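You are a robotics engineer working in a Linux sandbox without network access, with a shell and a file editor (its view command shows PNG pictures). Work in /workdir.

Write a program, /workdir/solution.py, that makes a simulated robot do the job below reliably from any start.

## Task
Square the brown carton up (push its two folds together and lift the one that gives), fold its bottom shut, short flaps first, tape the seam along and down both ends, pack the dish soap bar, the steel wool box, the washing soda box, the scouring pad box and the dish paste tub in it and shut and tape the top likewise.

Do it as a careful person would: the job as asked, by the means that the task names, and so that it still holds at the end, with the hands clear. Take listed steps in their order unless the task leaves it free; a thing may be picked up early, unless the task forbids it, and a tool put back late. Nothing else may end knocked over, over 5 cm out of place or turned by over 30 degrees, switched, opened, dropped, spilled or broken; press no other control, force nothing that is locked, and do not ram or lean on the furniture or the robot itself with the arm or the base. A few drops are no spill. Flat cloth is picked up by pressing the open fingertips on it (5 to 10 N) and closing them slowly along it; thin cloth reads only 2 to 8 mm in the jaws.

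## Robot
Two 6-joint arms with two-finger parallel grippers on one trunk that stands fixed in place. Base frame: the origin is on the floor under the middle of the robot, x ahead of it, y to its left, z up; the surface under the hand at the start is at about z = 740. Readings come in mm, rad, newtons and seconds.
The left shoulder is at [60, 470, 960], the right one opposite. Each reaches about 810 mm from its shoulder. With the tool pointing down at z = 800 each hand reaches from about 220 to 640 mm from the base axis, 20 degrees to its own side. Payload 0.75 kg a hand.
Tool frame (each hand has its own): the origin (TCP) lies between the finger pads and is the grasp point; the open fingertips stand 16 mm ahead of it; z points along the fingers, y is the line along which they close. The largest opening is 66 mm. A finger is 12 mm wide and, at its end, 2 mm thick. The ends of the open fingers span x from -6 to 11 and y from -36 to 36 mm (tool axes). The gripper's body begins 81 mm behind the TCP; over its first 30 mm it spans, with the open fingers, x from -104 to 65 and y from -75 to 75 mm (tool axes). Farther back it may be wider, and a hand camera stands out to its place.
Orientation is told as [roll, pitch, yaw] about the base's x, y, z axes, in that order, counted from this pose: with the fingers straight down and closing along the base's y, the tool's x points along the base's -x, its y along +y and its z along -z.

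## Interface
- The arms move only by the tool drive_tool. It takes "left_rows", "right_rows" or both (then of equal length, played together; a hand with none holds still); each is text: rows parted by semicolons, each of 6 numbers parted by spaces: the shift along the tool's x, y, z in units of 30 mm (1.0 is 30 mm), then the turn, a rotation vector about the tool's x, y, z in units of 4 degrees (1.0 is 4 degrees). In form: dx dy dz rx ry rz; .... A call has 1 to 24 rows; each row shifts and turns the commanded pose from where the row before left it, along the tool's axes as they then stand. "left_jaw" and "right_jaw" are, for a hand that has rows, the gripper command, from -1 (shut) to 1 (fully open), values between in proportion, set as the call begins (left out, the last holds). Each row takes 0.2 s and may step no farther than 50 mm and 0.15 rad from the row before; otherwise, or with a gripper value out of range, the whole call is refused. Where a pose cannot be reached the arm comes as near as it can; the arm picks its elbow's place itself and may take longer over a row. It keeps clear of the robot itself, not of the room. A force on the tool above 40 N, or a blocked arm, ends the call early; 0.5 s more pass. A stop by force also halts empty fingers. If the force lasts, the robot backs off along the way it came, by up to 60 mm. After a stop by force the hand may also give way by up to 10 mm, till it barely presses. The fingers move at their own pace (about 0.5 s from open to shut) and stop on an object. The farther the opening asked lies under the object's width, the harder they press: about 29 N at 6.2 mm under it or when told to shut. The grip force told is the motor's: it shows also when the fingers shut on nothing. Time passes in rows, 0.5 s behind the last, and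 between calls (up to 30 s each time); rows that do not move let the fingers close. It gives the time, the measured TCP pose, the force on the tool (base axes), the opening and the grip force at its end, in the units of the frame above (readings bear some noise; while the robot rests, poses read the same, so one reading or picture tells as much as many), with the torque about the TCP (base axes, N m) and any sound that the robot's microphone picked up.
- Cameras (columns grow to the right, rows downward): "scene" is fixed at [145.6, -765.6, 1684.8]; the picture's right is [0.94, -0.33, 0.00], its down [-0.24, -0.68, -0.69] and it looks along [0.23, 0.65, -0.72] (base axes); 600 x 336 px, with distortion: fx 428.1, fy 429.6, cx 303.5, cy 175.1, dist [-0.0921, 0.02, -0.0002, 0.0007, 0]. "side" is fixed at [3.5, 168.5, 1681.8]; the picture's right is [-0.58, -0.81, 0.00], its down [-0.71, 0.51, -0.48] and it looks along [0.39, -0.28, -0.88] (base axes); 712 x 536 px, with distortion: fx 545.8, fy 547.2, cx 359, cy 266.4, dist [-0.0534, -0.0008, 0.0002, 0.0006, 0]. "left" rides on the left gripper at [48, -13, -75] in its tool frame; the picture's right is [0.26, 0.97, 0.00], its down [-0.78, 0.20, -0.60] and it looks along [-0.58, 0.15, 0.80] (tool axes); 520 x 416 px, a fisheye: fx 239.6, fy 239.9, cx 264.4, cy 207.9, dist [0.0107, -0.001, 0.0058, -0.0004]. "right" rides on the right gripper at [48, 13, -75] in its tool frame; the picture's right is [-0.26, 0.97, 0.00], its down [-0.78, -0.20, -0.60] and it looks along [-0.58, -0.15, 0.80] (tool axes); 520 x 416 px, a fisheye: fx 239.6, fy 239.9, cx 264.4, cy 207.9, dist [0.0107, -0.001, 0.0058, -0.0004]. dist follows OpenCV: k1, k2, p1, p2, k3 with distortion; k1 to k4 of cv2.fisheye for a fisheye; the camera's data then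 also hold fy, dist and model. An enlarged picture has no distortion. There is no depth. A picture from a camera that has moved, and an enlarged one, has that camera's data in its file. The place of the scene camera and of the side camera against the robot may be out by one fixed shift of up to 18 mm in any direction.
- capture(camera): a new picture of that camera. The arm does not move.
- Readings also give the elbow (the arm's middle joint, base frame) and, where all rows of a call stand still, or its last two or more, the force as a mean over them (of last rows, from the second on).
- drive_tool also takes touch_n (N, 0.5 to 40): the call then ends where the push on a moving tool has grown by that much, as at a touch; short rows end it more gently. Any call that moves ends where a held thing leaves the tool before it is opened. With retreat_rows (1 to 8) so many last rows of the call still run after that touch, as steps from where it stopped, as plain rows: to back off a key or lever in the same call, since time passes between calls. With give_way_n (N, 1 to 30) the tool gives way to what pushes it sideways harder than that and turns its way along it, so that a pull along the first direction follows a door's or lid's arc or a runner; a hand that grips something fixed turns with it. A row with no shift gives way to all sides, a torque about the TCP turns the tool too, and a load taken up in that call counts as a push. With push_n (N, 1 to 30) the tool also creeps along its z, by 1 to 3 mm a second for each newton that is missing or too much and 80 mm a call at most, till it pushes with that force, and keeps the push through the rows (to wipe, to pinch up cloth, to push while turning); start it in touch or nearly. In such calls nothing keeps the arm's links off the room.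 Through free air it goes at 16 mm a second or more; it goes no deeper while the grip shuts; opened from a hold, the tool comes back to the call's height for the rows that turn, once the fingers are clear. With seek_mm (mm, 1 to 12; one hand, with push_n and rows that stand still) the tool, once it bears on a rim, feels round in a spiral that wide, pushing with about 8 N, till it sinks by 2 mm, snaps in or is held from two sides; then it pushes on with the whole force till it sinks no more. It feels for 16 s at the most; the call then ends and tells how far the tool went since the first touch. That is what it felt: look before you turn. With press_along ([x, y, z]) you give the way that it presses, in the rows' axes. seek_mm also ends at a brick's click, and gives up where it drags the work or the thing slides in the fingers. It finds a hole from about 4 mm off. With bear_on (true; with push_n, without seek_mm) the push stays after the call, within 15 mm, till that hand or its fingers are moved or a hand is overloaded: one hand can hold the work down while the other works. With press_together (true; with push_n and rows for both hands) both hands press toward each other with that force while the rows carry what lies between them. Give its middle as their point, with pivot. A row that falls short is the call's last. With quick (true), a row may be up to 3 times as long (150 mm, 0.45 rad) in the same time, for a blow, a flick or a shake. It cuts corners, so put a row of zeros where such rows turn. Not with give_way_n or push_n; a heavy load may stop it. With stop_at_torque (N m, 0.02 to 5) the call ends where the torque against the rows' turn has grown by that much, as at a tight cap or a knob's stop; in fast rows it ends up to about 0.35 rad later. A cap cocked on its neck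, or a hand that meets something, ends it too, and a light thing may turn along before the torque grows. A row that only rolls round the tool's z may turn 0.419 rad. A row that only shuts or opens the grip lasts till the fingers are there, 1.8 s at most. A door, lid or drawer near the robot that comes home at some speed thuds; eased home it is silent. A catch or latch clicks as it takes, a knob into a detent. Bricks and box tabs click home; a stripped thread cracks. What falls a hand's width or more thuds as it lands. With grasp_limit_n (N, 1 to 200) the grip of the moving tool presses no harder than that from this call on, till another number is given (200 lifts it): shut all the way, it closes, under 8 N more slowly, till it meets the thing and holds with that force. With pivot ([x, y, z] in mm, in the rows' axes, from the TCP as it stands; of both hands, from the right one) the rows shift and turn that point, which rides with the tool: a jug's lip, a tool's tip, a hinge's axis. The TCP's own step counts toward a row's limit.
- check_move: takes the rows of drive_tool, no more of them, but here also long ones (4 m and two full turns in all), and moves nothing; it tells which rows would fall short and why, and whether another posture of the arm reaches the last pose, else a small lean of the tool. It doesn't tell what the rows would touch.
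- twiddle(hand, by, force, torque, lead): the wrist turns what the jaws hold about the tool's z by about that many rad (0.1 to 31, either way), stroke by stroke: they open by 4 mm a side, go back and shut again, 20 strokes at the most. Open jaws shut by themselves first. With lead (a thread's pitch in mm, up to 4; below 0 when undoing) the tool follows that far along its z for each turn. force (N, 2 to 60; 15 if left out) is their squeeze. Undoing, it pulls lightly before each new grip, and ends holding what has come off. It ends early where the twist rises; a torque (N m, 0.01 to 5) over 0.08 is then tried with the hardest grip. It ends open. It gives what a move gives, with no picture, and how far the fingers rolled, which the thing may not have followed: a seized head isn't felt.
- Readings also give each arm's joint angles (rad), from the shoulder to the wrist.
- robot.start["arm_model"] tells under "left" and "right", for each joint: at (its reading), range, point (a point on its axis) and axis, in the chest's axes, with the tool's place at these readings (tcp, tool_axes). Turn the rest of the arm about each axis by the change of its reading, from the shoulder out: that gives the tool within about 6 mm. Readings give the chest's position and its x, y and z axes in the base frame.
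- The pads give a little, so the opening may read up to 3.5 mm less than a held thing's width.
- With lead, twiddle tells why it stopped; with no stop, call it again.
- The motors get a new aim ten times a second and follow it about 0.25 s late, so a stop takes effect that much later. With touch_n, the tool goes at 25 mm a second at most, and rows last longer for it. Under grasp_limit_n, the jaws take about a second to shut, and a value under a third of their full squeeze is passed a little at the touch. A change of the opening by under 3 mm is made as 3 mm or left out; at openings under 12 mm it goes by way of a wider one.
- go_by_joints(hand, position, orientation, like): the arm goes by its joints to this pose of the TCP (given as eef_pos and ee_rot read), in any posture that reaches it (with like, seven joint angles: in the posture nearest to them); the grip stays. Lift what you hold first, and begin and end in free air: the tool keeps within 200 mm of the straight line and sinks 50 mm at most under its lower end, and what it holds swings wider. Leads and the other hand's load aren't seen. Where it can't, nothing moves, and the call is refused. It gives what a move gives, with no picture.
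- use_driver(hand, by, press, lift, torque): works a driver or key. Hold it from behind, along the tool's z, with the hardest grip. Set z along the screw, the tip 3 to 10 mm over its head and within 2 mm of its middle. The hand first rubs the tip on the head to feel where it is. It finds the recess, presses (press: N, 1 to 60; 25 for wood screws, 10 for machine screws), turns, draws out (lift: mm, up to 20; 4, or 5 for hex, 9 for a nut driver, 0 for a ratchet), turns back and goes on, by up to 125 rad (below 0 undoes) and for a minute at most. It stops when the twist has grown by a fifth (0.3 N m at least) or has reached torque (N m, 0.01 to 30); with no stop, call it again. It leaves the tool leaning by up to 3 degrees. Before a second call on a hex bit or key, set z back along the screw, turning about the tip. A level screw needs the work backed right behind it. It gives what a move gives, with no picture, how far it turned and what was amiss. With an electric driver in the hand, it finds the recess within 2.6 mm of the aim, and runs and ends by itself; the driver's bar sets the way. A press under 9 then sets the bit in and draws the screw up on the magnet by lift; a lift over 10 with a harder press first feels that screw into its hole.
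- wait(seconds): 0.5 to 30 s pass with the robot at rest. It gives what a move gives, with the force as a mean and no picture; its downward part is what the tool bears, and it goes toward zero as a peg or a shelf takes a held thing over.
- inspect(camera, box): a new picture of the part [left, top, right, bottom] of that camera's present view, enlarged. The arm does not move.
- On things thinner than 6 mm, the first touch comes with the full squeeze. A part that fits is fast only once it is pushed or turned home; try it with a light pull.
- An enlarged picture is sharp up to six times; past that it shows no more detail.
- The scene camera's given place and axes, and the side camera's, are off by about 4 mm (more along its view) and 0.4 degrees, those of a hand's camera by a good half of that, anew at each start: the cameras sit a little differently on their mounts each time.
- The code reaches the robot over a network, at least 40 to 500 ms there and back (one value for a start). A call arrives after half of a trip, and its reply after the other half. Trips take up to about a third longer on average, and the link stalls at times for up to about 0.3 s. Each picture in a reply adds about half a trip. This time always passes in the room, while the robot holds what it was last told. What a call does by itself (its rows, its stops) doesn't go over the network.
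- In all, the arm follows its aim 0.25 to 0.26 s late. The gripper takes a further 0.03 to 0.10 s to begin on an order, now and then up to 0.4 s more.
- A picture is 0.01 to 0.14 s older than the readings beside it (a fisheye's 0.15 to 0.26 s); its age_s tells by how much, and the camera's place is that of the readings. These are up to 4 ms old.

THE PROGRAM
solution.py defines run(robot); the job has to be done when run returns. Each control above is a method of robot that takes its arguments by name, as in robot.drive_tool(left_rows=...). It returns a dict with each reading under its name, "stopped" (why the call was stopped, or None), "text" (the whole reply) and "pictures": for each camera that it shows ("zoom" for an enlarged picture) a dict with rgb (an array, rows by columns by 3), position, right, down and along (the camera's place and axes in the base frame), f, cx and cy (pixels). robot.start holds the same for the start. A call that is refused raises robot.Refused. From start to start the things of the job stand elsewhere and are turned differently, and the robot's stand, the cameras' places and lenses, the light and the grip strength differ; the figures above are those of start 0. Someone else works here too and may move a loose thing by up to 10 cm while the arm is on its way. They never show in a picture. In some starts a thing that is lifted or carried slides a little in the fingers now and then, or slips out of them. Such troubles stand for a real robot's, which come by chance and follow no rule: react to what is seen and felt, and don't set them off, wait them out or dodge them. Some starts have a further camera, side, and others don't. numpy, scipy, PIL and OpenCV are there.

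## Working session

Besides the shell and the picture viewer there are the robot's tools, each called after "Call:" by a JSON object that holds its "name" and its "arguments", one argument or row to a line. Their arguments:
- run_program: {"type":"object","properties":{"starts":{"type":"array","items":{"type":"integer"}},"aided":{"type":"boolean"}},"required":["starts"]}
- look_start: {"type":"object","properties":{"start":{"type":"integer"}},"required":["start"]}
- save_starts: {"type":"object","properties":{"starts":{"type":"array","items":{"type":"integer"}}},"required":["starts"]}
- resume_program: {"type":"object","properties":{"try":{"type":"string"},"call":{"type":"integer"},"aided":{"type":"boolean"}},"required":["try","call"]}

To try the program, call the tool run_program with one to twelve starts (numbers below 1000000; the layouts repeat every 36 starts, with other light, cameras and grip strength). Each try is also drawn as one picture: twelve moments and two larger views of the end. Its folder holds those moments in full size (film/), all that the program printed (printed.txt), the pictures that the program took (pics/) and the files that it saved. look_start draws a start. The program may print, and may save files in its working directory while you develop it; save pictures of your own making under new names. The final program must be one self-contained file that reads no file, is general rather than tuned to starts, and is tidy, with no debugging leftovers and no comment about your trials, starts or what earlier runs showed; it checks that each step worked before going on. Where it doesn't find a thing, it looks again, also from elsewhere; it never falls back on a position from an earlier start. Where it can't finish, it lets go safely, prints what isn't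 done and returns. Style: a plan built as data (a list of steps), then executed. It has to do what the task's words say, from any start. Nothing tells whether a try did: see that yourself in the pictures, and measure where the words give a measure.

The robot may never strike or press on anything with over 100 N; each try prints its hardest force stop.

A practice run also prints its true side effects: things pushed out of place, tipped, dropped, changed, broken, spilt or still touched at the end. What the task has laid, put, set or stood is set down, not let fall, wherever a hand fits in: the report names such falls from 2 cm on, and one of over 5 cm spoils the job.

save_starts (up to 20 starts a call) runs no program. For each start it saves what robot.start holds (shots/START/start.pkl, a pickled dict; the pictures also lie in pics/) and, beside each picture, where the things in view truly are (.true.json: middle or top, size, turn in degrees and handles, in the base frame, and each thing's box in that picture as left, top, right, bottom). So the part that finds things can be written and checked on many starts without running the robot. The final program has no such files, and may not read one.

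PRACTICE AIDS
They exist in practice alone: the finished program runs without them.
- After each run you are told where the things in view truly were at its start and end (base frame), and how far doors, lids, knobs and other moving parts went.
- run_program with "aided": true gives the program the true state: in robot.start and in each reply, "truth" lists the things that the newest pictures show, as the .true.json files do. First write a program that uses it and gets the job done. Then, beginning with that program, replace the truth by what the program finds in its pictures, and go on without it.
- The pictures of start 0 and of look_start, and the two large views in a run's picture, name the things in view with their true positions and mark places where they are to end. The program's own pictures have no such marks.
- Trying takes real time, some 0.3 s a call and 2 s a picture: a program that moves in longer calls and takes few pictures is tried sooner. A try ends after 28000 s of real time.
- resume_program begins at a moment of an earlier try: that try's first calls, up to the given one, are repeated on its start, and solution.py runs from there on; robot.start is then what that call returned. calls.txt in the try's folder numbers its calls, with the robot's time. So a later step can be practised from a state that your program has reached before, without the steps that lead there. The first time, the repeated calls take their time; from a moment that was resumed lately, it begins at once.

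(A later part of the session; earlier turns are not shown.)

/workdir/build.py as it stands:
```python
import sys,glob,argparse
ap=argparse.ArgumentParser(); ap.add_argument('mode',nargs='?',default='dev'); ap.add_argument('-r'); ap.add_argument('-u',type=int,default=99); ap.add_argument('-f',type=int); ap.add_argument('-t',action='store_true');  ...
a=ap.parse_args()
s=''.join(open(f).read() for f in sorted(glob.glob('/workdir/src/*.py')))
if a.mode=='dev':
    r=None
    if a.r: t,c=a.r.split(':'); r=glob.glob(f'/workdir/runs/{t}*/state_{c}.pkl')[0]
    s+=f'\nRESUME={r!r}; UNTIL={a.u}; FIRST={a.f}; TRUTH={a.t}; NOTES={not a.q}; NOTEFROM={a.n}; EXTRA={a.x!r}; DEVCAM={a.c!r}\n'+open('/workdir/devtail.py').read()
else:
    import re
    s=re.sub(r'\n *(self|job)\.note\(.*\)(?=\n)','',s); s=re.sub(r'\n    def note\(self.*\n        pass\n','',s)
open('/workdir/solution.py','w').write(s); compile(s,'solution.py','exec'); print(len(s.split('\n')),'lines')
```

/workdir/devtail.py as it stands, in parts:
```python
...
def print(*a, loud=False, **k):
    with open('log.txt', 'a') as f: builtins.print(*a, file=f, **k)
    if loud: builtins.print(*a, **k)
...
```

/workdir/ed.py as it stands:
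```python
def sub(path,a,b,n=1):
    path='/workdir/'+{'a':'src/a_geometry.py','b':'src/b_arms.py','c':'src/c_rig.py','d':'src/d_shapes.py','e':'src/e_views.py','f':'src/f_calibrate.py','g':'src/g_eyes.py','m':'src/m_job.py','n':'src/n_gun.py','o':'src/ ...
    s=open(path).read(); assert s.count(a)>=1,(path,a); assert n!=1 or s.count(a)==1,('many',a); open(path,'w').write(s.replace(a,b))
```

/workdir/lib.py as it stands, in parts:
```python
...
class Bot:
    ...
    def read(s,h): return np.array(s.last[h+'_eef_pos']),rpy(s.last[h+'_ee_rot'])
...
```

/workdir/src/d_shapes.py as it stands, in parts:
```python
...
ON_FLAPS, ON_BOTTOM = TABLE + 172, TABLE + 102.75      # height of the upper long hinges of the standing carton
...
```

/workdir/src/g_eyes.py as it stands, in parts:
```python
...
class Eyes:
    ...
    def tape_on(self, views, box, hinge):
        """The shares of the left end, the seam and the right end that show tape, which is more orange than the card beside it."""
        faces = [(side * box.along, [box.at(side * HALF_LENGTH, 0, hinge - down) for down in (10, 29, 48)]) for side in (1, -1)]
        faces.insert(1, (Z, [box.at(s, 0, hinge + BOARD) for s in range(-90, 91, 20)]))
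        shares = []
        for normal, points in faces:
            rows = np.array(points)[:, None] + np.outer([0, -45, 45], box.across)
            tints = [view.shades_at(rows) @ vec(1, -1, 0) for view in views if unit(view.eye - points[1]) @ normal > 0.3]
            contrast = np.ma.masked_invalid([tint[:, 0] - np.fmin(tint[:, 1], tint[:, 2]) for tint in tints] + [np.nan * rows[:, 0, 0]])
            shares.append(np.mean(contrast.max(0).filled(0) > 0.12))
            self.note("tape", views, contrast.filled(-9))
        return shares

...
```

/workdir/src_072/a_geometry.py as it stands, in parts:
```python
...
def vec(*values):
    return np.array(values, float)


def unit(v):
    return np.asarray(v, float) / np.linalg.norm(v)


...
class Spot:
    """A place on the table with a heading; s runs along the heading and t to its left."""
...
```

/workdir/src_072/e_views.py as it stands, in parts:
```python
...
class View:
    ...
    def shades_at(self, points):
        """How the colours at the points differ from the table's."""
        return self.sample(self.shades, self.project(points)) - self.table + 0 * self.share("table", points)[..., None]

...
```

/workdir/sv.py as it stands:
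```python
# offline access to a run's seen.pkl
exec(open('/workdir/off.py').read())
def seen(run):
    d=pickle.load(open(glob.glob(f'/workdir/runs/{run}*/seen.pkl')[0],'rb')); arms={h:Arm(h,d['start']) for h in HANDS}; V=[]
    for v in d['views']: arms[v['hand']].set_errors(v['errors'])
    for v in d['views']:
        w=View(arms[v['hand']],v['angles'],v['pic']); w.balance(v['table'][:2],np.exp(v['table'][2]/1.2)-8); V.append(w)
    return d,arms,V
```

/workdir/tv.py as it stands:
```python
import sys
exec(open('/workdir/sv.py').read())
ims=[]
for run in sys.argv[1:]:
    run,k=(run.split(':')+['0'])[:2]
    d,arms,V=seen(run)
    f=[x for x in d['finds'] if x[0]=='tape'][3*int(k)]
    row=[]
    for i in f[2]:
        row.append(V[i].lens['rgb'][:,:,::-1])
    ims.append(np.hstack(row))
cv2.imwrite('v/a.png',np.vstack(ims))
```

```bash
cd /workdir && cp -r src src_073 && cat ed.py && cat > e1.py <<'E'
from ed import sub
sub('g','''        """The shares of the left end, the seam and the right end that show tape, which is more orange than the card beside it."""''',
'''        """The shares of the left end, the seam and the right end that show tape: more orange or shinier than the card beside it."""''')
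sub('g','''            rows = np.array(points)[:, None] + np.outer([0, -45, 45], box.across)
            tints = [view.shades_at(rows) @ vec(1, -1, 0) for view in views if unit(view.eye - points[1]) @ normal > 0.3]
            contrast = np.ma.masked_invalid([tint[:, 0] - np.fmin(tint[:, 1], tint[:, 2]) for tint in tints] + [np.nan * rows[:, 0, 0]])
            shares.append(np.mean(contrast.max(0).filled(0) > 0.12))
            self.note("tape", views, contrast.filled(-9))
''','''            rows = np.array(points)[:, None] + np.outer(np.r_[-9:10:3, -50:-37:4, 38:51:4], box.across)
            looks = np.ma.masked_invalid([view.shades_at(rows) @ vec(1, -1, 1) for view in views])
            looks[[unit(view.eye - points[1]) @ normal < 0.3 for view in views]] = np.ma.masked
            contrast = (looks[..., :7].mean(2) - looks[..., 7:].mean(2)).max(0).filled(0)
            shares.append(np.mean(contrast > 0.08))
            self.note("tape", views, contrast)
''')
E
python3 e1.py && python3 build.py >/dev/null && cat > tv5.py <<'E'
import sys
exec(open('/workdir/sv.py').read())
np.set_printoptions(precision=2,suppress=True,linewidth=200)
class E(Eyes):
    def __init__(s): s.out=[]
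    def note(s,tag,v,c): s.out.append(c)
for r in sorted(glob.glob('/workdir/runs/07[23]_*')):
    d,arms,V=seen(r.split('/')[-1])
    F=d['finds']
    idx=[i for i,x in enumerate(F) if x[0]=='tape'][::3]
    for i in idx:
        b=[x for x in F[:i] if x[0]=='standing carton' and x[3][1]>0.65][-1][3][0]
        box=Spot(b[:2],b[2]); T=[t for k,TT in d['truth'] if k<=F[i][1] for t in TT if t['name']=='brown carton'][-1]
        hinge=ON_FLAPS if T['centre'][2]>830 else ON_BOTTOM
        e=E(); sh=e.tape_on([V[k] for k in F[i][2]],box,hinge); n=E()
        if hinge==ON_FLAPS: n.tape_on([V[k] for k in F[i][2]],box,hinge-62)
        print(r[-12:],np.round(sh,1),e.out[0],e.out[1].min().round(2),e.out[2],*(['null',n.out[0],n.out[2]] if n.out else []))
E
head -5 off.py; python3 tv5.py
```

```text
def sub(path,a,b,n=1):
    path='/workdir/'+{'a':'src/a_geometry.py','b':'src/b_arms.py','c':'src/c_rig.py','d':'src/d_shapes.py','e':'src/e_views.py','f':'src/f_calibrate.py','g':'src/g_eyes.py','m':'src/m_job.py','n':'src/n_gun.py','o':'src/o_pack.py','z':'src/z_plan.py'}.get(path,path)
    s=open(path).read(); assert s.count(a)>=1,(path,a); assert n!=1 or s.count(a)==1,('many',a); open(path,'w').write(s.replace(a,b))
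import pickle,glob,time,sys
for f in sorted(glob.glob('/workdir/src/*.py')): exec(compile(open(f).read(),f,'exec'))
np.set_printoptions(precision=1,suppress=True,linewidth=190)
from vw import sheet
def load(path):
072_start361 [1. 1. 1.] [0.64 0.62 0.59] 0.51 [0.28 0.22 0.22] null [ 0.   -0.01 -0.01] [0.03 0.02 0.01]
072_start361 [1. 1. 1.] [0.56 0.49 0.49] 0.46 [0.27 0.23 0.2 ]
072_start430 [1. 1. 1.] [0.65 0.63 0.6 ] 0.48 [0.27 0.25 0.26] null [ 0.    0.01 -0.02] [ 0.01 -0.02 -0.  ]
072_start430 [1. 1. 1.] [0.62 0.53 0.53] 0.5 [0.27 0.26 0.26]
072_start447 [1. 1. 1.] [0.64 0.66 0.63] 0.47 [0.3  0.26 0.27] null [-0.01 -0.02 -0.03] [ 0.01  0.02 -0.  ]
072_start447 [1. 1. 1.] [0.59 0.54 0.54] 0.49 [0.29 0.26 0.27]
072_start492 [1. 1. 1.] [0.67 0.61 0.63] 0.47 [0.37 0.25 0.25] null [ 0.01 -0.02 -0.04] [0. 0. 0.]
072_start492 [1. 1. 1.] [0.66 0.47 0.46] 0.5 [0.31 0.27 0.26]
072_start598 [1. 1. 1.] [0.66 0.65 0.62] 0.49 [0.31 0.25 0.24] null [-0.    0.01 -0.01] [ 0.02  0.02 -0.  ]
072_start598 [1. 1. 1.] [0.64 0.54 0.52] 0.53 [0.27 0.25 0.24]
072_start620 [1. 1. 1.] [0.65 0.66 0.63] 0.45 [0.29 0.26 0.26] null [ 0.01  0.01 -0.01] [0.02 0.02 0.  ]
072_start620 [1. 1. 1.] [0.57 0.52 0.54] 0.49 [0.31 0.24 0.23]
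072_start657 [1. 1. 1.] [0.63 0.62 0.61] 0.5 [0.28 0.24 0.24] null [-0.    0.01 -0.01] [0.02 0.02 0.01]
072_start657 [1. 1. 1.] [0.56 0.42 0.39] 0.53 [0.24 0.25 0.25]
072_start704 [1. 1. 1.] [0.66 0.6  0.61] 0.46 [0.29 0.22 0.23] null [ 0.03  0.01 -0.01] [ 0.01  0.01 -0.01]
072_start704 [1. 1. 1.] [0.62 0.53 0.57] 0.5 [0.28 0.24 0.23]
072_start749 [1. 1. 1.] [0.66 0.64 0.61] 0.51 [0.25 0.21 0.22] null [ 0.01 -0.01 -0.02] [ 0.01  0.03 -0.01]
072_start749 [1. 1. 1.] [0.62 0.49 0.51] 0.54 [0.25 0.22 0.21]
072_start769 [1. 1. 1.] [0.68 0.67 0.62] 0.45 [0.34 0.24 0.26] null [ 0.01 -0.   -0.01] [ 0.03  0.03 -0.01]
073_start514 [1. 1. 1.] [0.6  0.63 0.59] 0.47 [0.23 0.19 0.2 ] null [0.01 0.01 0.  ] [0.02 0.03 0.02]
073_start514 [1. 1. 1.] [0.63 0.63 0.63] 0.47 [0.23 0.2  0.21] null [ 0.02 -0.    0.  ] [0.02 0.02 0.  ]
073_start545 [1. 1. 1.] [0.59 0.57 0.54] 0.51 [0.2  0.19 0.19] null [ 0.03  0.02 -0.01] [0. 0. 0.]
073_start545 [1. 1. 1.] [0.57 0.58 0.52] 0.52 [0.22 0.19 0.19] null [ 0.01  0.04 -0.01] [ 0.03 -0.    0.02]
073_start545 [1. 1. 1.] [0.54 0.53 0.51] 0.51 [0.2  0.18 0.18] null [ 0.   -0.01 -0.02] [ 0.04 -0.    0.03]
073_start545 [1. 1. 1.] [0.53 0.47 0.45] 0.55 [0.24 0.2  0.18]
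073_start769 [1. 1. 1.] [0.68 0.66 0.63] 0.46 [0.32 0.23 0.24] null [ 0.02 -0.   -0.02] [0. 0. 0.]
073_start769 [1. 1. 1.] [0.59 0.55 0.54] 0.49 [0.39 0.24 0.22]
073_start794 [1. 1. 1.] [0.69 0.66 0.63] 0.45 [0.33 0.29 0.3 ] null [ 0.    0.01 -0.  ] [ 0.03 -0.01 -0.  ]
073_start794 [1. 1. 1.] [0.53 0.43 0.4 ] 0.51 [0.34 0.27 0.26]
073_start810 [1. 1. 1.] [0.65 0.65 0.62] 0.5 [0.29 0.26 0.26] null [ 0.01 -0.01  0.01] [0.02 0.01 0.01]
073_start810 [1.  0.9 0.7] [0.63 0.59 0.6 ] 0.07 [0.01 0.27 0.24]
073_start861 [1. 1. 1.] [0.61 0.59 0.56] 0.5 [0.25 0.23 0.23] null [-0.   -0.02 -0.03] [ 0.    0.01 -0.01]
073_start861 [1.  0.9 1. ] [0.53 0.43 0.46] 0.04 [0.26 0.24 0.25]
073_start878 [1. 1. 1.] [0.63 0.62 0.62] 0.42 [0.29 0.24 0.27] null [0.   0.01 0.01] [ 0.02 -0.    0.  ]
073_start878 [1. 1. 1.] [0.56 0.47 0.44] 0.49 [0.28 0.27 0.27]
073_start904 [1. 1. 1.] [0.62 0.61 0.58] 0.46 [0.23 0.21 0.21] null [ 0.01 -0.02 -0.02] [ 0.02 -0.01  0.01]
073_start904 [1. 1. 1.] [0.55 0.41 0.4 ] 0.5 [0.29 0.23 0.22]
073_start932 [1. 1. 1.] [0.62 0.62 0.61] 0.56 [0.18 0.14 0.17] null [ 0.02 -0.04 -0.03] [0.02 0.01 0.01]
073_start932 [1. 1. 1.] [0.62 0.61 0.59] 0.56 [0.19 0.15 0.19] null [-0.01 -0.05 -0.02] [ 0.03  0.01 -0.  ]
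073_start932 [1. 1. 1.] [0.59 0.6  0.56] 0.56 [0.15 0.14 0.18] null [ 0.03  0.02 -0.02] [ 0.02 -0.01 -0.01]
073_start932 [1. 1. 1.] [0.48 0.38 0.37] 0.56 [0.28 0.17 0.15]
073_start932 [1. 1. 1.] [0.45 0.35 0.37] 0.56 [0.25 0.17 0.15]
073_start932 [1. 1. 1.] [0.47 0.33 0.32] 0.57 [0.25 0.17 0.16]
073_start955 [1. 1. 1.] [0.67 0.66 0.64] 0.44 [0.3  0.27 0.27] null [0.02 0.03 0.01] [ 0.01 -0.01 -0.  ]
073_start972 [1. 1. 1.] [0.66 0.65 0.64] 0.49 [0.32 0.29 0.29] null [-0.    0.03 -0.  ] [0.02 0.02 0.01]
073_start972 [1. 1. 1.] [0.59 0.45 0.46] 0.49 [0.3  0.25 0.26]
```

```bash
cd /workdir && python3 tv.py 073_start810:1 073_start861:1; grep -A3 "== 25" runs/073_start810/log.txt runs/073_start861/log.txt | cut -c1-330; awk '/== 23/,/== 24/' runs/073_start810/log.txt | cut -c1-200
```

```text
runs/073_start810/log.txt:== 25 lay the tape gun down after the top done at call 640 t=1321
runs/073_start810/log.txt-   eyes #643 standing carton: [347.46, 13.06, 135.71, 87.87, 89.82, 90.43, 90.31, 86.8, 0.0, 0.0] 1.0 395
runs/073_start810/log.txt-   eyes #648 tape: [[0.89, 0.82, 0.82], [-9.0, -9.0, -9.0]]
runs/073_start810/log.txt-   eyes #648 tape: [[0.21, 0.8, 0.81, 0.8, 0.79, 0.78, 0.81, 0.82, 0.78, 0.74], [0.1, 0.67, 0.65, 0.65, 0.64, 0.6, 0.59, 0.55, 0.54, 0.53], [0.07, 0.36, 0.3, 0.36, 0.35, 0.33, 0.33, -9.0, -9.0, -9.0], [-9.0, -9.0, -9.0, -9.0, -9.0, -9.0, -9.0, -9.0, -9.0, -9.0]]
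--
runs/073_start861/log.txt:== 25 lay the tape gun down after the top done at call 609 t=1212
runs/073_start861/log.txt-   eyes #612 standing carton: [348.19, 11.53, 136.79, 90.76, 90.29, 91.62, 90.14, 86.8, 0.0, 0.0] 1.01 391
runs/073_start861/log.txt-   eyes #617 tape: [[0.77, 0.64, 0.66], [-9.0, -9.0, -9.0]]
runs/073_start861/log.txt-   eyes #617 tape: [[0.26, 0.77, 0.78, 0.79, 0.78, 0.77, 0.76, 0.74, 0.72, 0.72], [0.03, 0.62, 0.58, 0.58, 0.58, 0.56, 0.55, 0.52, 0.48, 0.51], [-0.01, 0.25, 0.23, 0.24, 0.21, 0.18, 0.22, 0.28, -9.0, -9.0], [-9.0, -9.0, -9.0, -9.0, -9.0, -9.0, -9.0, -9.0, -9.0, -9.0]]
== 23 take the tape gun for the top done at call 585 t=1200
#589 roll -133 -66: l[380.2 -31.7 842.4] d[-0.   0.8 -2.4] F[-6.  5. 15.] w0 r[ 249.   116.6 1007.5] d[-1.  -3.1  4. ] F[ 0. -1. -2.] w22 Kb=90 Rb=90 Kt=90 Ft=87 Lt=90 Rt=90 box[345.5  13.  792. ] 136
      rigid[-129.3    0.5  -61.9] lean 5 F[ 1.  -0.7 -1.5] M[-12.3 -13.2  -3. ] w220
  [592] heard: rip, snap, rip
#593 roll -88 -45: l[380.3 -31.9 842.3] d[ 0.   0.6 -2.5] F[-1.  1. 15.] w0 r[ 280.1   89.  1022. ] d[ 3.8  1.3 -2.2] F[ -4.   6. -10.] w24 Kb=90 Rb=90 Kt=90 Ft=87 Lt=90 Rt=90 box[345.5  13.  792. ] 1
      rigid[-83.5   0.  -47.1] lean 4 F[ -7.1   0.8 -10.3] M[ 31.2 117.5   5. ] w241
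  [594] heard: rip, rip, rip
#595 roll -88 -10: l[380.5 -32.  842.3] d[ 0.2  0.5 -2.5] F[-2.  4. 16.] w0 r[ 318.3   54.4 1062.2] d[ 7.9 -0.6  4.7] F[ 2. 13.  2.] w24 Kb=90 Rb=90 Kt=90 Ft=87 Lt=90 Rt=90 box[345.5  12.5 792. ] 136
      rigid[-80.5   4.3  -5.5] lean 17 F[-6.9 10.8  1.5] M[-26.4  64.8   6. ] w241
#597 roll -95 26: l[380.4 -32.  842.3] d[ 0.1  0.5 -2.5] F[-2.  2. 17.] w0 r[ 319.7   53.6 1085.8] d[ 2.1  3.2 -4.8] F[ 5.  9. -3.] w22 Kb=90 Rb=90 Kt=90 Ft=87 Lt=90 Rt=90 box[346.   12.5 792. ] 136
      rigid[-97.8  -0.3  21.7] lean 22 F[-2.6  9.8 -2.7] M[ 25.1 -20.3  -3. ] w220
#602 roll -45 12: l[380.5 -32.  842.2] d[ 0.2  0.5 -2.6] F[-2.  2. 16.] w0 r[ 330.8   43.  1080.5] d[ 3.3 -1.8 -1. ] F[-5. -8.  2.] w22 Kb=90 Rb=90 Kt=90 Ft=90 Lt=90 Rt=90 box[346.   12.5 792. ] 136
      rigid[-39.8   1.   10.9] lean 11 F[ 2.  -8.9  1.6] M[ 1.5 43.1  4. ] w220
#604 roll -93 24: l[380.5 -32.  842.2] d[ 0.2  0.5 -2.6] F[-2.  2. 16.] w0 r[ 320.5   50.6 1087.9] d[-0.2  0.2 -0.6] F[ 6. 12.  0.] w22 Kb=90 Rb=90 Kt=90 Ft=90 Lt=90 Rt=90 box[346.   12.5 792. ] 136
      rigid[-92.3  -1.   23.2] lean 21 F[-4.3 13.2  0.3] M[-22.6 -38.5   2. ] w220
#606 roll -45 8: l[380.6 -32.  842.2] d[ 0.3  0.5 -2.6] F[-1.  1. 16.] w0 r[ 328.6   43.  1077.4] d[ 1.2 -1.8 -0.2] F[-4. -7.  3.] w23 Kb=90 Rb=90 Kt=90 Ft=90 Lt=90 Rt=90 box[346.   12.5 792. ] 136
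      rigid[-43.7  -0.8   7.8] lean 11 F[ 2.  -8.2  2.7] M[19.7 73.2  8. ] w230
#608 roll -93 24: l[380.5 -32.1 842.2] d[ 0.2  0.4 -2.6] F[-2.  2. 16.] w0 r[ 321.7   49.8 1088.9] d[ 0.3 -1.3  0.4] F[ 6. 12.  0.] w22 Kb=90 Rb=90 Kt=90 Ft=90 Lt=90 Rt=90 box[346.   12.5 792. ] 136
      rigid[-91.9  -0.8  24.4] lean 21 F[-3.9 12.8  0. ] M[-19.1 -36.4   1. ] w220
  [609] heard: rip
#610 roll -45 4: l[380.7 -32.  842.2] d[ 0.4  0.5 -2.6] F[-2.  1. 15.] w0 r[ 329.5   43.8 1076.4] d[ 1.4 -1.8  2.7] F[-4. -6.  7.] w23 Kb=90 Rb=90 Kt=90 Ft=90 Lt=90 Rt=90 box[346.   12.5 792. ] 136
      rigid[-45.4   2.2   6.9] lean 12 F[ 1.4 -7.7  7.3] M[35.7 96.9  5. ] w230
  [612] heard: rip, rip, rip
  [613] heard: rip, rip
#614 roll 35 12: l[414.1  20.  842.8] d[-0.3  1.6 -2. ] F[ 0.  2. 15.] w0 r[ 432.9  -59.6 1065. ] d[ 6.1 -7.7 -6.3] F[-3. -1.  3.] w22 Fb=90 Rb=90 Kt=90 Ft=90 Lt=90 Rt=90 box[346.   12.5 792. ] 136
      rigid[50.2 -5.4  4.1] lean 25 F[-1.2 -2.5  3.4] M[ 3.2 18.3 -3. ] w223
  [615] heard: rip, rip
#617 roll 100 12: l[414.2  19.9 842.9] d[-0.2  1.5 -1.9] F[-1.  3. 14.] w0 r[ 526.8 -148.8 1028.9] d[  5.2  -9.9 -10.9] F[-12.  -3.  -7.] w22 Fb=90 Rb=90 Kt=90 Ft=90 Lt=90 Rt=90 box[346.   12.5 792. ]
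      rigid[117.5  -4.   -3.6] lean 42 F[ -6.  -10.5  -6.8] M[ 15.6 -36.4 -16. ] w220
  IKWARN #618 right near 493 far 592 room 0.00 q4 1.27 dq 0.05 [0.07, 1.22, 0.62, 1.4, 1.65, -0.4]
#620 roll 136 -12: l[414.2  19.8 842.9] d[-0.2  1.4 -1.9] F[-1.  3. 14.] w0 r[ 611.2 -223.6  900.2] d[-0.1 -1.9  3.7] F[-18.  -1.  -1.] w22 Fb=90 Rb=90 Kt=90 Ft=90 Lt=90 Rt=90 box[346.   12.5 792. ] 1
      rigid[136.1   3.7  -4.1] lean 83 F[-12.5 -13.2  -1. ] M[ -8.3 -67.7 -20. ] w220
  IKWARN #621 right near 591 far 592 room 0.00 q4 1.65 dq 0.00 [0.07, 1.22, 0.62, 1.4, 1.65, -0.4]
  IKWARN #622 right near 591 far 592 room 0.00 q4 1.65 dq 0.00 [0.07, 1.22, 0.62, 1.4, 1.65, -0.4]
  IKWARN #623 right near 567 far 588 room 0.04 q4 1.60 dq 0.07 [0.08, 1.19, 0.69, 1.4, 1.64, -0.43]
  [623] heard: snap, rip
#624 roll 106 -14: l[414.2  19.8 843. ] d[-0.2  1.4 -1.8] F[-2.  3. 14.] w0 r[ 586.  -207.9  890.9] d[-0.2 -3.2 -3.3] F[22. -6. -7.] w23 Fb=90 Rb=90 Kt=90 Ft=90 Lt=90 Rt=90 box[346.   12.5 792. ] 136
      rigid[108.3  -2.3 -17.9] lean 82 F[19.9 10.9 -7.4] M[   4.3 -111.1   15. ] w230
  [625] heard: rip, snap, rip
#626 roll 106 -50: l[414.1  19.8 843. ] d[-0.3  1.4 -1.8] F[-1.  3. 14.] w0 r[ 586.7 -206.   856.5] d[-0.4 -2.3 -1.6] F[-7. -9.  2.] w23 Fb=90 Rb=90 Kt=90 Ft=90 Lt=90 Rt=90 box[346.   12.5 792. ] 136
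      rigid[107.9  -0.3 -53.6] lean 82 F[  1.3 -10.8   2. ] M[  0.  -76.4  25. ] w230
  [628] heard: snap
#629 roll 215 -20: l[414.2  19.7 843. ] d[-0.2  1.3 -1.8] F[-2.  2. 14.] w0 r[ 541.8 -164.6 1040.2] d[ 0.7 -5.4 -5.1] F[ 2.  2. -7.] w23 Fb=90 Rb=90 Kt=90 Ft=90 Lt=90 Rt=90 box[346.   12.5 792. ] 136
      rigid[222.5  -3.2 -25.7] lean 19 F[ 0.4  3.  -6.9] M[-10.8  -9.   10. ] w230
== 24 tape the top done at call 631 t=1298
```

View /workdir/v/a.png

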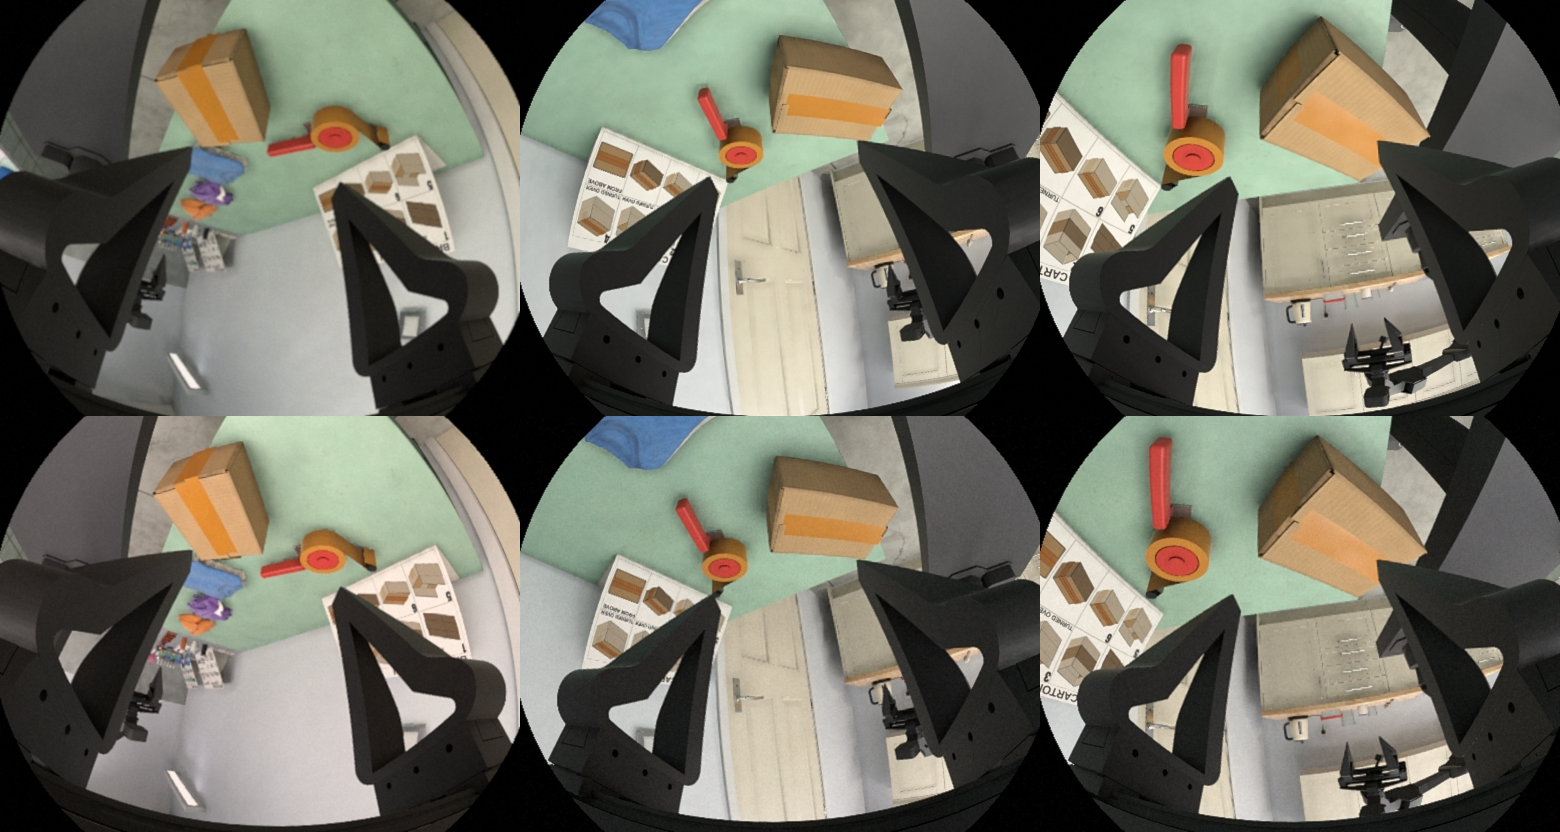

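```bash
cd /workdir && for f in runs/073*/log.txt runs/072*/log.txt; do awk -v n=${f:5:12} '/^#[0-9]+ roll (35|100) /{k=$3; z=$4; getline; gsub(/ +/," "); if(k==35) a=$0; else print n, z, a, "|", $0}' $f; done | cut -c1-200 | sed 's/rigid//g'
```

```text
073_start514 12:  [51.1 -1.3 8.9] lean 24 F[-0.2 1.2 3.3] M[ 27.1 6. -14. ] w217 |  [124.5 -0.2 -2.2] lean 40 F[-5.8 -9. -7.3] M[ 2.3 -49.6 -19. ] w217
073_start514 12:  [44.6 -1.2 8.9] lean 25 F[-1.2 -2.2 3.8] M[ 29.6 40.3 -13. ] w217 |  [124.3 -0.4 -3.7] lean 41 F[ -6.5 -11. -8. ] M[ 8.2 -49.3 -14. ] w217
073_start545 12:  [50.8 -1.7 10.1] lean 24 F[-0.1 -3.6 0.4] M[ 28.3 8.4 -11. ] w218 |  [119. -0.7 -4.4] lean 40 F[-2.9 -5.6 -5.3] M[ 7.7 -38.9 -16. ] w218
073_start545 12:  [47.5 -0.1 9.6] lean 24 F[-1.1 0.2 4.3] M[ 17.9 28.8 -14. ] w218 |  [120.7 -0.4 -6.4] lean 40 F[-3.2 -5.2 -4.1] M[ 11.7 -36.2 -17. ] w218
073_start545 12:  [47.7 -3.6 10.1] lean 24 F[-0.1 1.6 5. ] M[-29. 12. 17.] w218 |  [118.5 -2. -5.1] lean 40 F[-5.6 -9.7 -7.7] M[ 10.6 -33.2 -19. ] w218
073_start545 12:  [44. -0.5 7.7] lean 25 F[-0.9 -5.5 5. ] M[ 25.6 53.3 -12. ] w218 |  [117.4 -1.9 -7.1] lean 41 F[-5.3 -9. -6. ] M[ 8.2 -38.8 -19. ] w218
073_start769 12:  [48.3 0.3 8.3] lean 24 F[-1.2 -1.2 5.4] M[20.7 35.1 -9. ] w218 |  [126.9 -2.9 -5.1] lean 40 F[-5.9 -9.2 -7.3] M[ 3.2 -52.5 -14. ] w218
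073_start769 12:  [45.6 -1.1 10.4] lean 25 F[-1.1 -2.2 5.4] M[ 30.1 51.3 -16. ] w218 |  [125.7 -2.8 -3.3] lean 40 F[-5.2 -8.1 -4.8] M[ 0.4 -48.8 -15. ] w218
073_start794 12:  [52.4 -3.6 8.8] lean 23 F[-1.9 -1.5 2.1] M[15.2 8.6 -4. ] w217 |  [123.4 -0.5 -5.3] lean 40 F[-5.4 -8.8 -7.2] M[ 8.1 -48.4 -22. ] w217
073_start794 12:  [50.7 -3. 10. ] lean 24 F[-1.7 -1.8 2.9] M[ 18. 20.2 -10. ] w217 |  [122.2 -4.5 -5. ] lean 40 F[-4.5 -9. -6. ] M[ 7.7 -51. -15. ] w217
073_start810 12:  [55.2 -1.2 11.7] lean 23 F[-0.8 0.1 2.7] M[ 15.5 -0.7 -10. ] w220 |  [123.6 -4.2 -3. ] lean 41 F[-6.6 -9.7 -8.7] M[ 9. -55.6 -15. ] w220
073_start810 12:  [50.2 -5.4 4.1] lean 25 F[-1.2 -2.5 3.4] M[ 3.2 18.3 -3. ] w223 |  [117.5 -4. -3.6] lean 42 F[ -6. -10.5 -6.8] M[ 15.6 -36.4 -16. ] w220
073_start861 12:  [47.1 -3.1 8.7] lean 25 F[-0.4 -6.3 0.3] M[30.7 33. -7. ] w221 |  [112.3 -0.9 0.8] lean 43 F[-6.3 -9.4 -4.9] M[ 10.1 5.3 -10. ] w224
073_start861 12:  [42.5 -4.3 4.3] lean 25 F[-2.3 -1.8 4.5] M[16.8 51. -7. ] w227 |  [109.9 -0.8 0.1] lean 43 F[-5.4 -7.2 -3.4] M[ -3.1 -8.4 -11. ] w227
073_start878 12:  [43. 0. 9.3] lean 26 F[-2.2 -6.9 4.6] M[12.3 51.8 -8. ] w218 |  [113.9 -1.3 4.3] lean 43 F[-3.9 -9.1 -3.1] M[ 3.4 -3.7 -8. ] w219
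073_start878 12:  [43.1 -0.8 10. ] lean 25 F[-0.8 0.8 6. ] M[ 16. 36.6 -11. ] w218 |  [117. -2.3 -1.3] lean 42 F[-4.3 -7.8 -5.2] M[ -1.3 -53. -15. ] w218
073_start904 12:  [43.4 0. 10.4] lean 25 F[-0.9 -0.8 3.9] M[-0.3 34. -7. ] w217 |  [120. 2. -3.5] lean 41 F[-2.5 -4.8 -4.6] M[ 8.1 -33.5 -18. ] w217
073_start904 12:  [43.6 -0.7 11.7] lean 25 F[-0.5 -3.8 3.6] M[ 15.1 39.3 -10. ] w217 |  [118. 1.7 5. ] lean 41 F[-5.6 -7.7 -4.4] M[ 0.9 -54.5 -16. ] w217
073_start932 12:  [51.1 -0.4 10.4] lean 24 F[-1.1 -3.7 1.5] M[ 27. 17.8 -10. ] w216 |  [125.5 -2.2 -1. ] lean 40 F[ -5.8 -10. -7.7] M[ 4.6 -51.2 -14. ] w216
073_start932 12:  [47.3 -0.1 11. ] lean 25 F[-2. -0.9 4. ] M[15.4 33.8 -8. ] w216 |  [123.3 -2.8 -0.9] lean 40 F[-6.4 -8.7 -7.1] M[ 0. -49.6 -13. ] w216
073_start932 12:  [48.9 -0.5 11.1] lean 24 F[0.4 0.1 6.8] M[-17.2 22.2 5. ] w216 |  [122.7 -2.2 0.1] lean 41 F[-6. -9.2 -7.7] M[ -3.4 -50.1 -15. ] w216
073_start932 12:  [47.2 0.4 11.1] lean 25 F[-0.6 -0.2 4.5] M[ 25.3 24.2 -16. ] w216 |  [117.4 -1.7 1.1] lean 41 F[-5.4 -9.1 -5.8] M[ 9.1 -37. -19. ] w216
073_start932 12:  [51.2 0.9 11.9] lean 24 F[-0.5 -2.9 3. ] M[ 21.3 6.9 -11. ] w216 |  [120. -0.2 0.8] lean 41 F[-6. -9.4 -6.7] M[ 5.1 -53.8 -14. ] w216
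073_start932 12:  [53.3 -0.4 11.4] lean 24 F[-0.6 1.1 2.2] M[ 7.9 -17.6 -5. ] w216 |  [119.4 -0.3 2.8] lean 41 F[-4.5 -7.9 -5.6] M[ 5.3 -50.2 -12. ] w216
073_start955 12:  [50.4 -2. 10.6] lean 24 F[-1. -1.5 2.7] M[ 25.8 14.9 -10. ] w216 |  [122.4 -0.3 -3.4] lean 41 F[-6. -9.5 -6.8] M[ 7.4 -44. -16. ] w216
073_start972 12:  [45.2 -0.6 11.2] lean 25 F[-0.1 0. 6.9] M[-13.8 30.9 5. ] w216 |  [121.8 -2.2 -1.3] lean 41 F[-4.4 -7.1 -6.3] M[ -3.9 -52.9 -9. ] w216
073_start972 12:  [43.3 1.1 11.3] lean 26 F[-1.4 -2.2 5.2] M[ 28.3 38.6 -16. ] w216 |  [119.7 -1.8 -0.7] lean 41 F[-6.3 -7.6 -4.3] M[ -3.3 -52.2 -16. ] w216
072_start361 12:  [54.5 -0.6 8.5] lean 23 F[-0.6 3.7 3.7] M[17.7 -1. -6. ] w218 |  [126.2 -2.7 -4.1] lean 40 F[-5.7 -9.3 -7. ] M[ 4. -53.1 -19. ] w218
072_start361 12:  [49.1 -1.5 10.7] lean 24 F[-0.8 -0.9 5.9] M[ 14.7 29.4 -10. ] w218 |  [123.6 -4.8 -2.2] lean 40 F[-5.8 -9.8 -5.4] M[ 5.3 -58.8 -18. ] w218
072_start430 12:  [46.7 -2.4 11.6] lean 25 F[-1.3 -0.6 3.4] M[ 37.2 33.5 -21. ] w217 |  [117.8 -3.3 -2.3] lean 42 F[ -6.8 -11.2 -9.2] M[ 13. -40.5 -17. ] w217
072_start430 12:  [41. -1.2 10.7] lean 26 F[-0.7 3.8 11. ] M[ 1.3 60.8 4. ] w220 |  [106.9 -2.6 5.1] lean 44 F[-6.8 -8.8 -2.7] M[ -3.8 19.9 -16. ] w220
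072_start447 12:  [47.3 -2.2 9.7] lean 25 F[-2. 0.3 1.6] M[ 42.1 24.1 -12. ] w216 |  [120.7 -2.1 -5. ] lean 41 F[-4.6 -7.4 -6.3] M[ 10.1 -36.2 -8. ] w216
072_start447 12:  [40.3 -3.5 9.5] lean 25 F[-1.6 -0.4 5.2] M[22.5 53.7 -8. ] w216 |  [114.6 -0.2 3. ] lean 42 F[-5. -7.8 -3.8] M[ 4.2 -39.8 -12. ] w220
072_start492 12:  [45.7 0. 10.7] lean 25 F[-1.4 -1.3 5.3] M[ 31.1 42.7 -13. ] w217 |  [125.8 -2.6 -5.9] lean 40 F[-6.2 -8.5 -7.1] M[ 0.6 -50.9 -16. ] w217
072_start492 12:  [41.4 -0.9 9.3] lean 26 F[-1.4 -1.7 5.8] M[ 25.6 58.7 -13. ] w220 |  [120.9 -1.5 -2.1] lean 41 F[-5.5 -9. -5.4] M[ 10.2 -42.7 -22. ] w217
072_start545 12:  [44. -3. 9.2] lean 25 F[-2. -4.8 3.8] M[ 1. 50.2 -1. ] w218 |  [120.3 -2.6 -7.4] lean 40 F[ -6.4 -11.1 -7.8] M[ 14. -34. -14.] w218
072_start598 12:  [48.5 -0.3 10.6] lean 24 F[-1. 6.2 5.6] M[ 6.9 28.3 -6. ] w216 |  [121.5 -2.9 -2.7] lean 41 F[-4.5 -8.1 -6.4] M[ 4. -54.4 -13. ] w216
072_start598 12:  [38.6 -1.9 12.2] lean 26 F[-1.6 0.1 6.5] M[-7.4 63.4 0. ] w224 |  [110.8 -1.1 8. ] lean 43 F[-6.1 -8. -3.6] M[ 2.4 6.2 -13. ] w220
072_start620 12:  [51.3 -1.3 9.7] lean 24 F[-1.2 4.1 3.9] M[ 24.9 20.3 -12. ] w217 |  [122.7 -4.5 -7.1] lean 41 F[-4.7 -9.4 -8.1] M[ 10.3 -39. -23. ] w217
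072_start620 12:  [39.6 -0.8 11.8] lean 26 F[-1.5 -2.1 5.2] M[ 8.7 57.6 -6. ] w219 |  [110.6 -0.1 7.9] lean 43 F[-6.4 -9.4 -3.1] M[ 1. 6.3 -19. ] w219
072_start657 12:  [41.5 0.1 10.9] lean 25 F[-1.1 5.9 4.9] M[ 40. 49.2 -11. ] w217 |  [119.2 -4.5 -3.6] lean 41 F[-1.8 -3.3 -4.1] M[ 1.1 -36.8 -5. ] w217
072_start657 12:  [40.4 -0.8 12.9] lean 26 F[-2. 0.3 6. ] M[ 16.9 53.3 -15. ] w217 |  [117.9 -0.2 0.3] lean 41 F[-3. -4.8 -3.9] M[ 6.9 -36.2 -13. ] w217
072_start704 12:  [46.5 -1.6 11.4] lean 25 F[-0.5 2.8 4.8] M[ 18.4 28.5 -11. ] w218 |  [119.1 -3.3 -4. ] lean 41 F[-4.7 -8.7 -6.2] M[ 9. -35.6 -13. ] w218
072_start704 12:  [38. -4.3 6.6] lean 26 F[-2.2 -1.6 8.8] M[ 7.4 74.7 -2. ] w222 |  [104.2 -3.2 -1.2] lean 44 F[-5.9 -7.9 -0.7] M[ 1.8 26.1 -10. ] w225
072_start749 12:  [47.9 -0.3 10.6] lean 25 F[-1.2 4.7 3.2] M[ 13.5 26.1 -13. ] w216 |  [122.9 -1.2 -1.2] lean 41 F[-2.7 -5.8 -4.7] M[ 1.9 -50.2 -13. ] w216
072_start749 12:  [42.5 -2.1 10.1] lean 25 F[-2.4 -1.1 5.3] M[ 8.2 55.6 -8. ] w216 |  [120.9 -2. -3. ] lean 41 F[-5.2 -8. -5.7] M[ -1.8 -52.3 -13. ] w216
072_start769 12:  [49.5 -2.2 8.6] lean 24 F[-1.8 -0.1 1.2] M[ 30.8 21.4 -11. ] w218 |  [125.6 -0.3 -7.1] lean 40 F[-3.6 -6.4 -6.3] M[ 0.6 -50.9 -14. ] w218
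```

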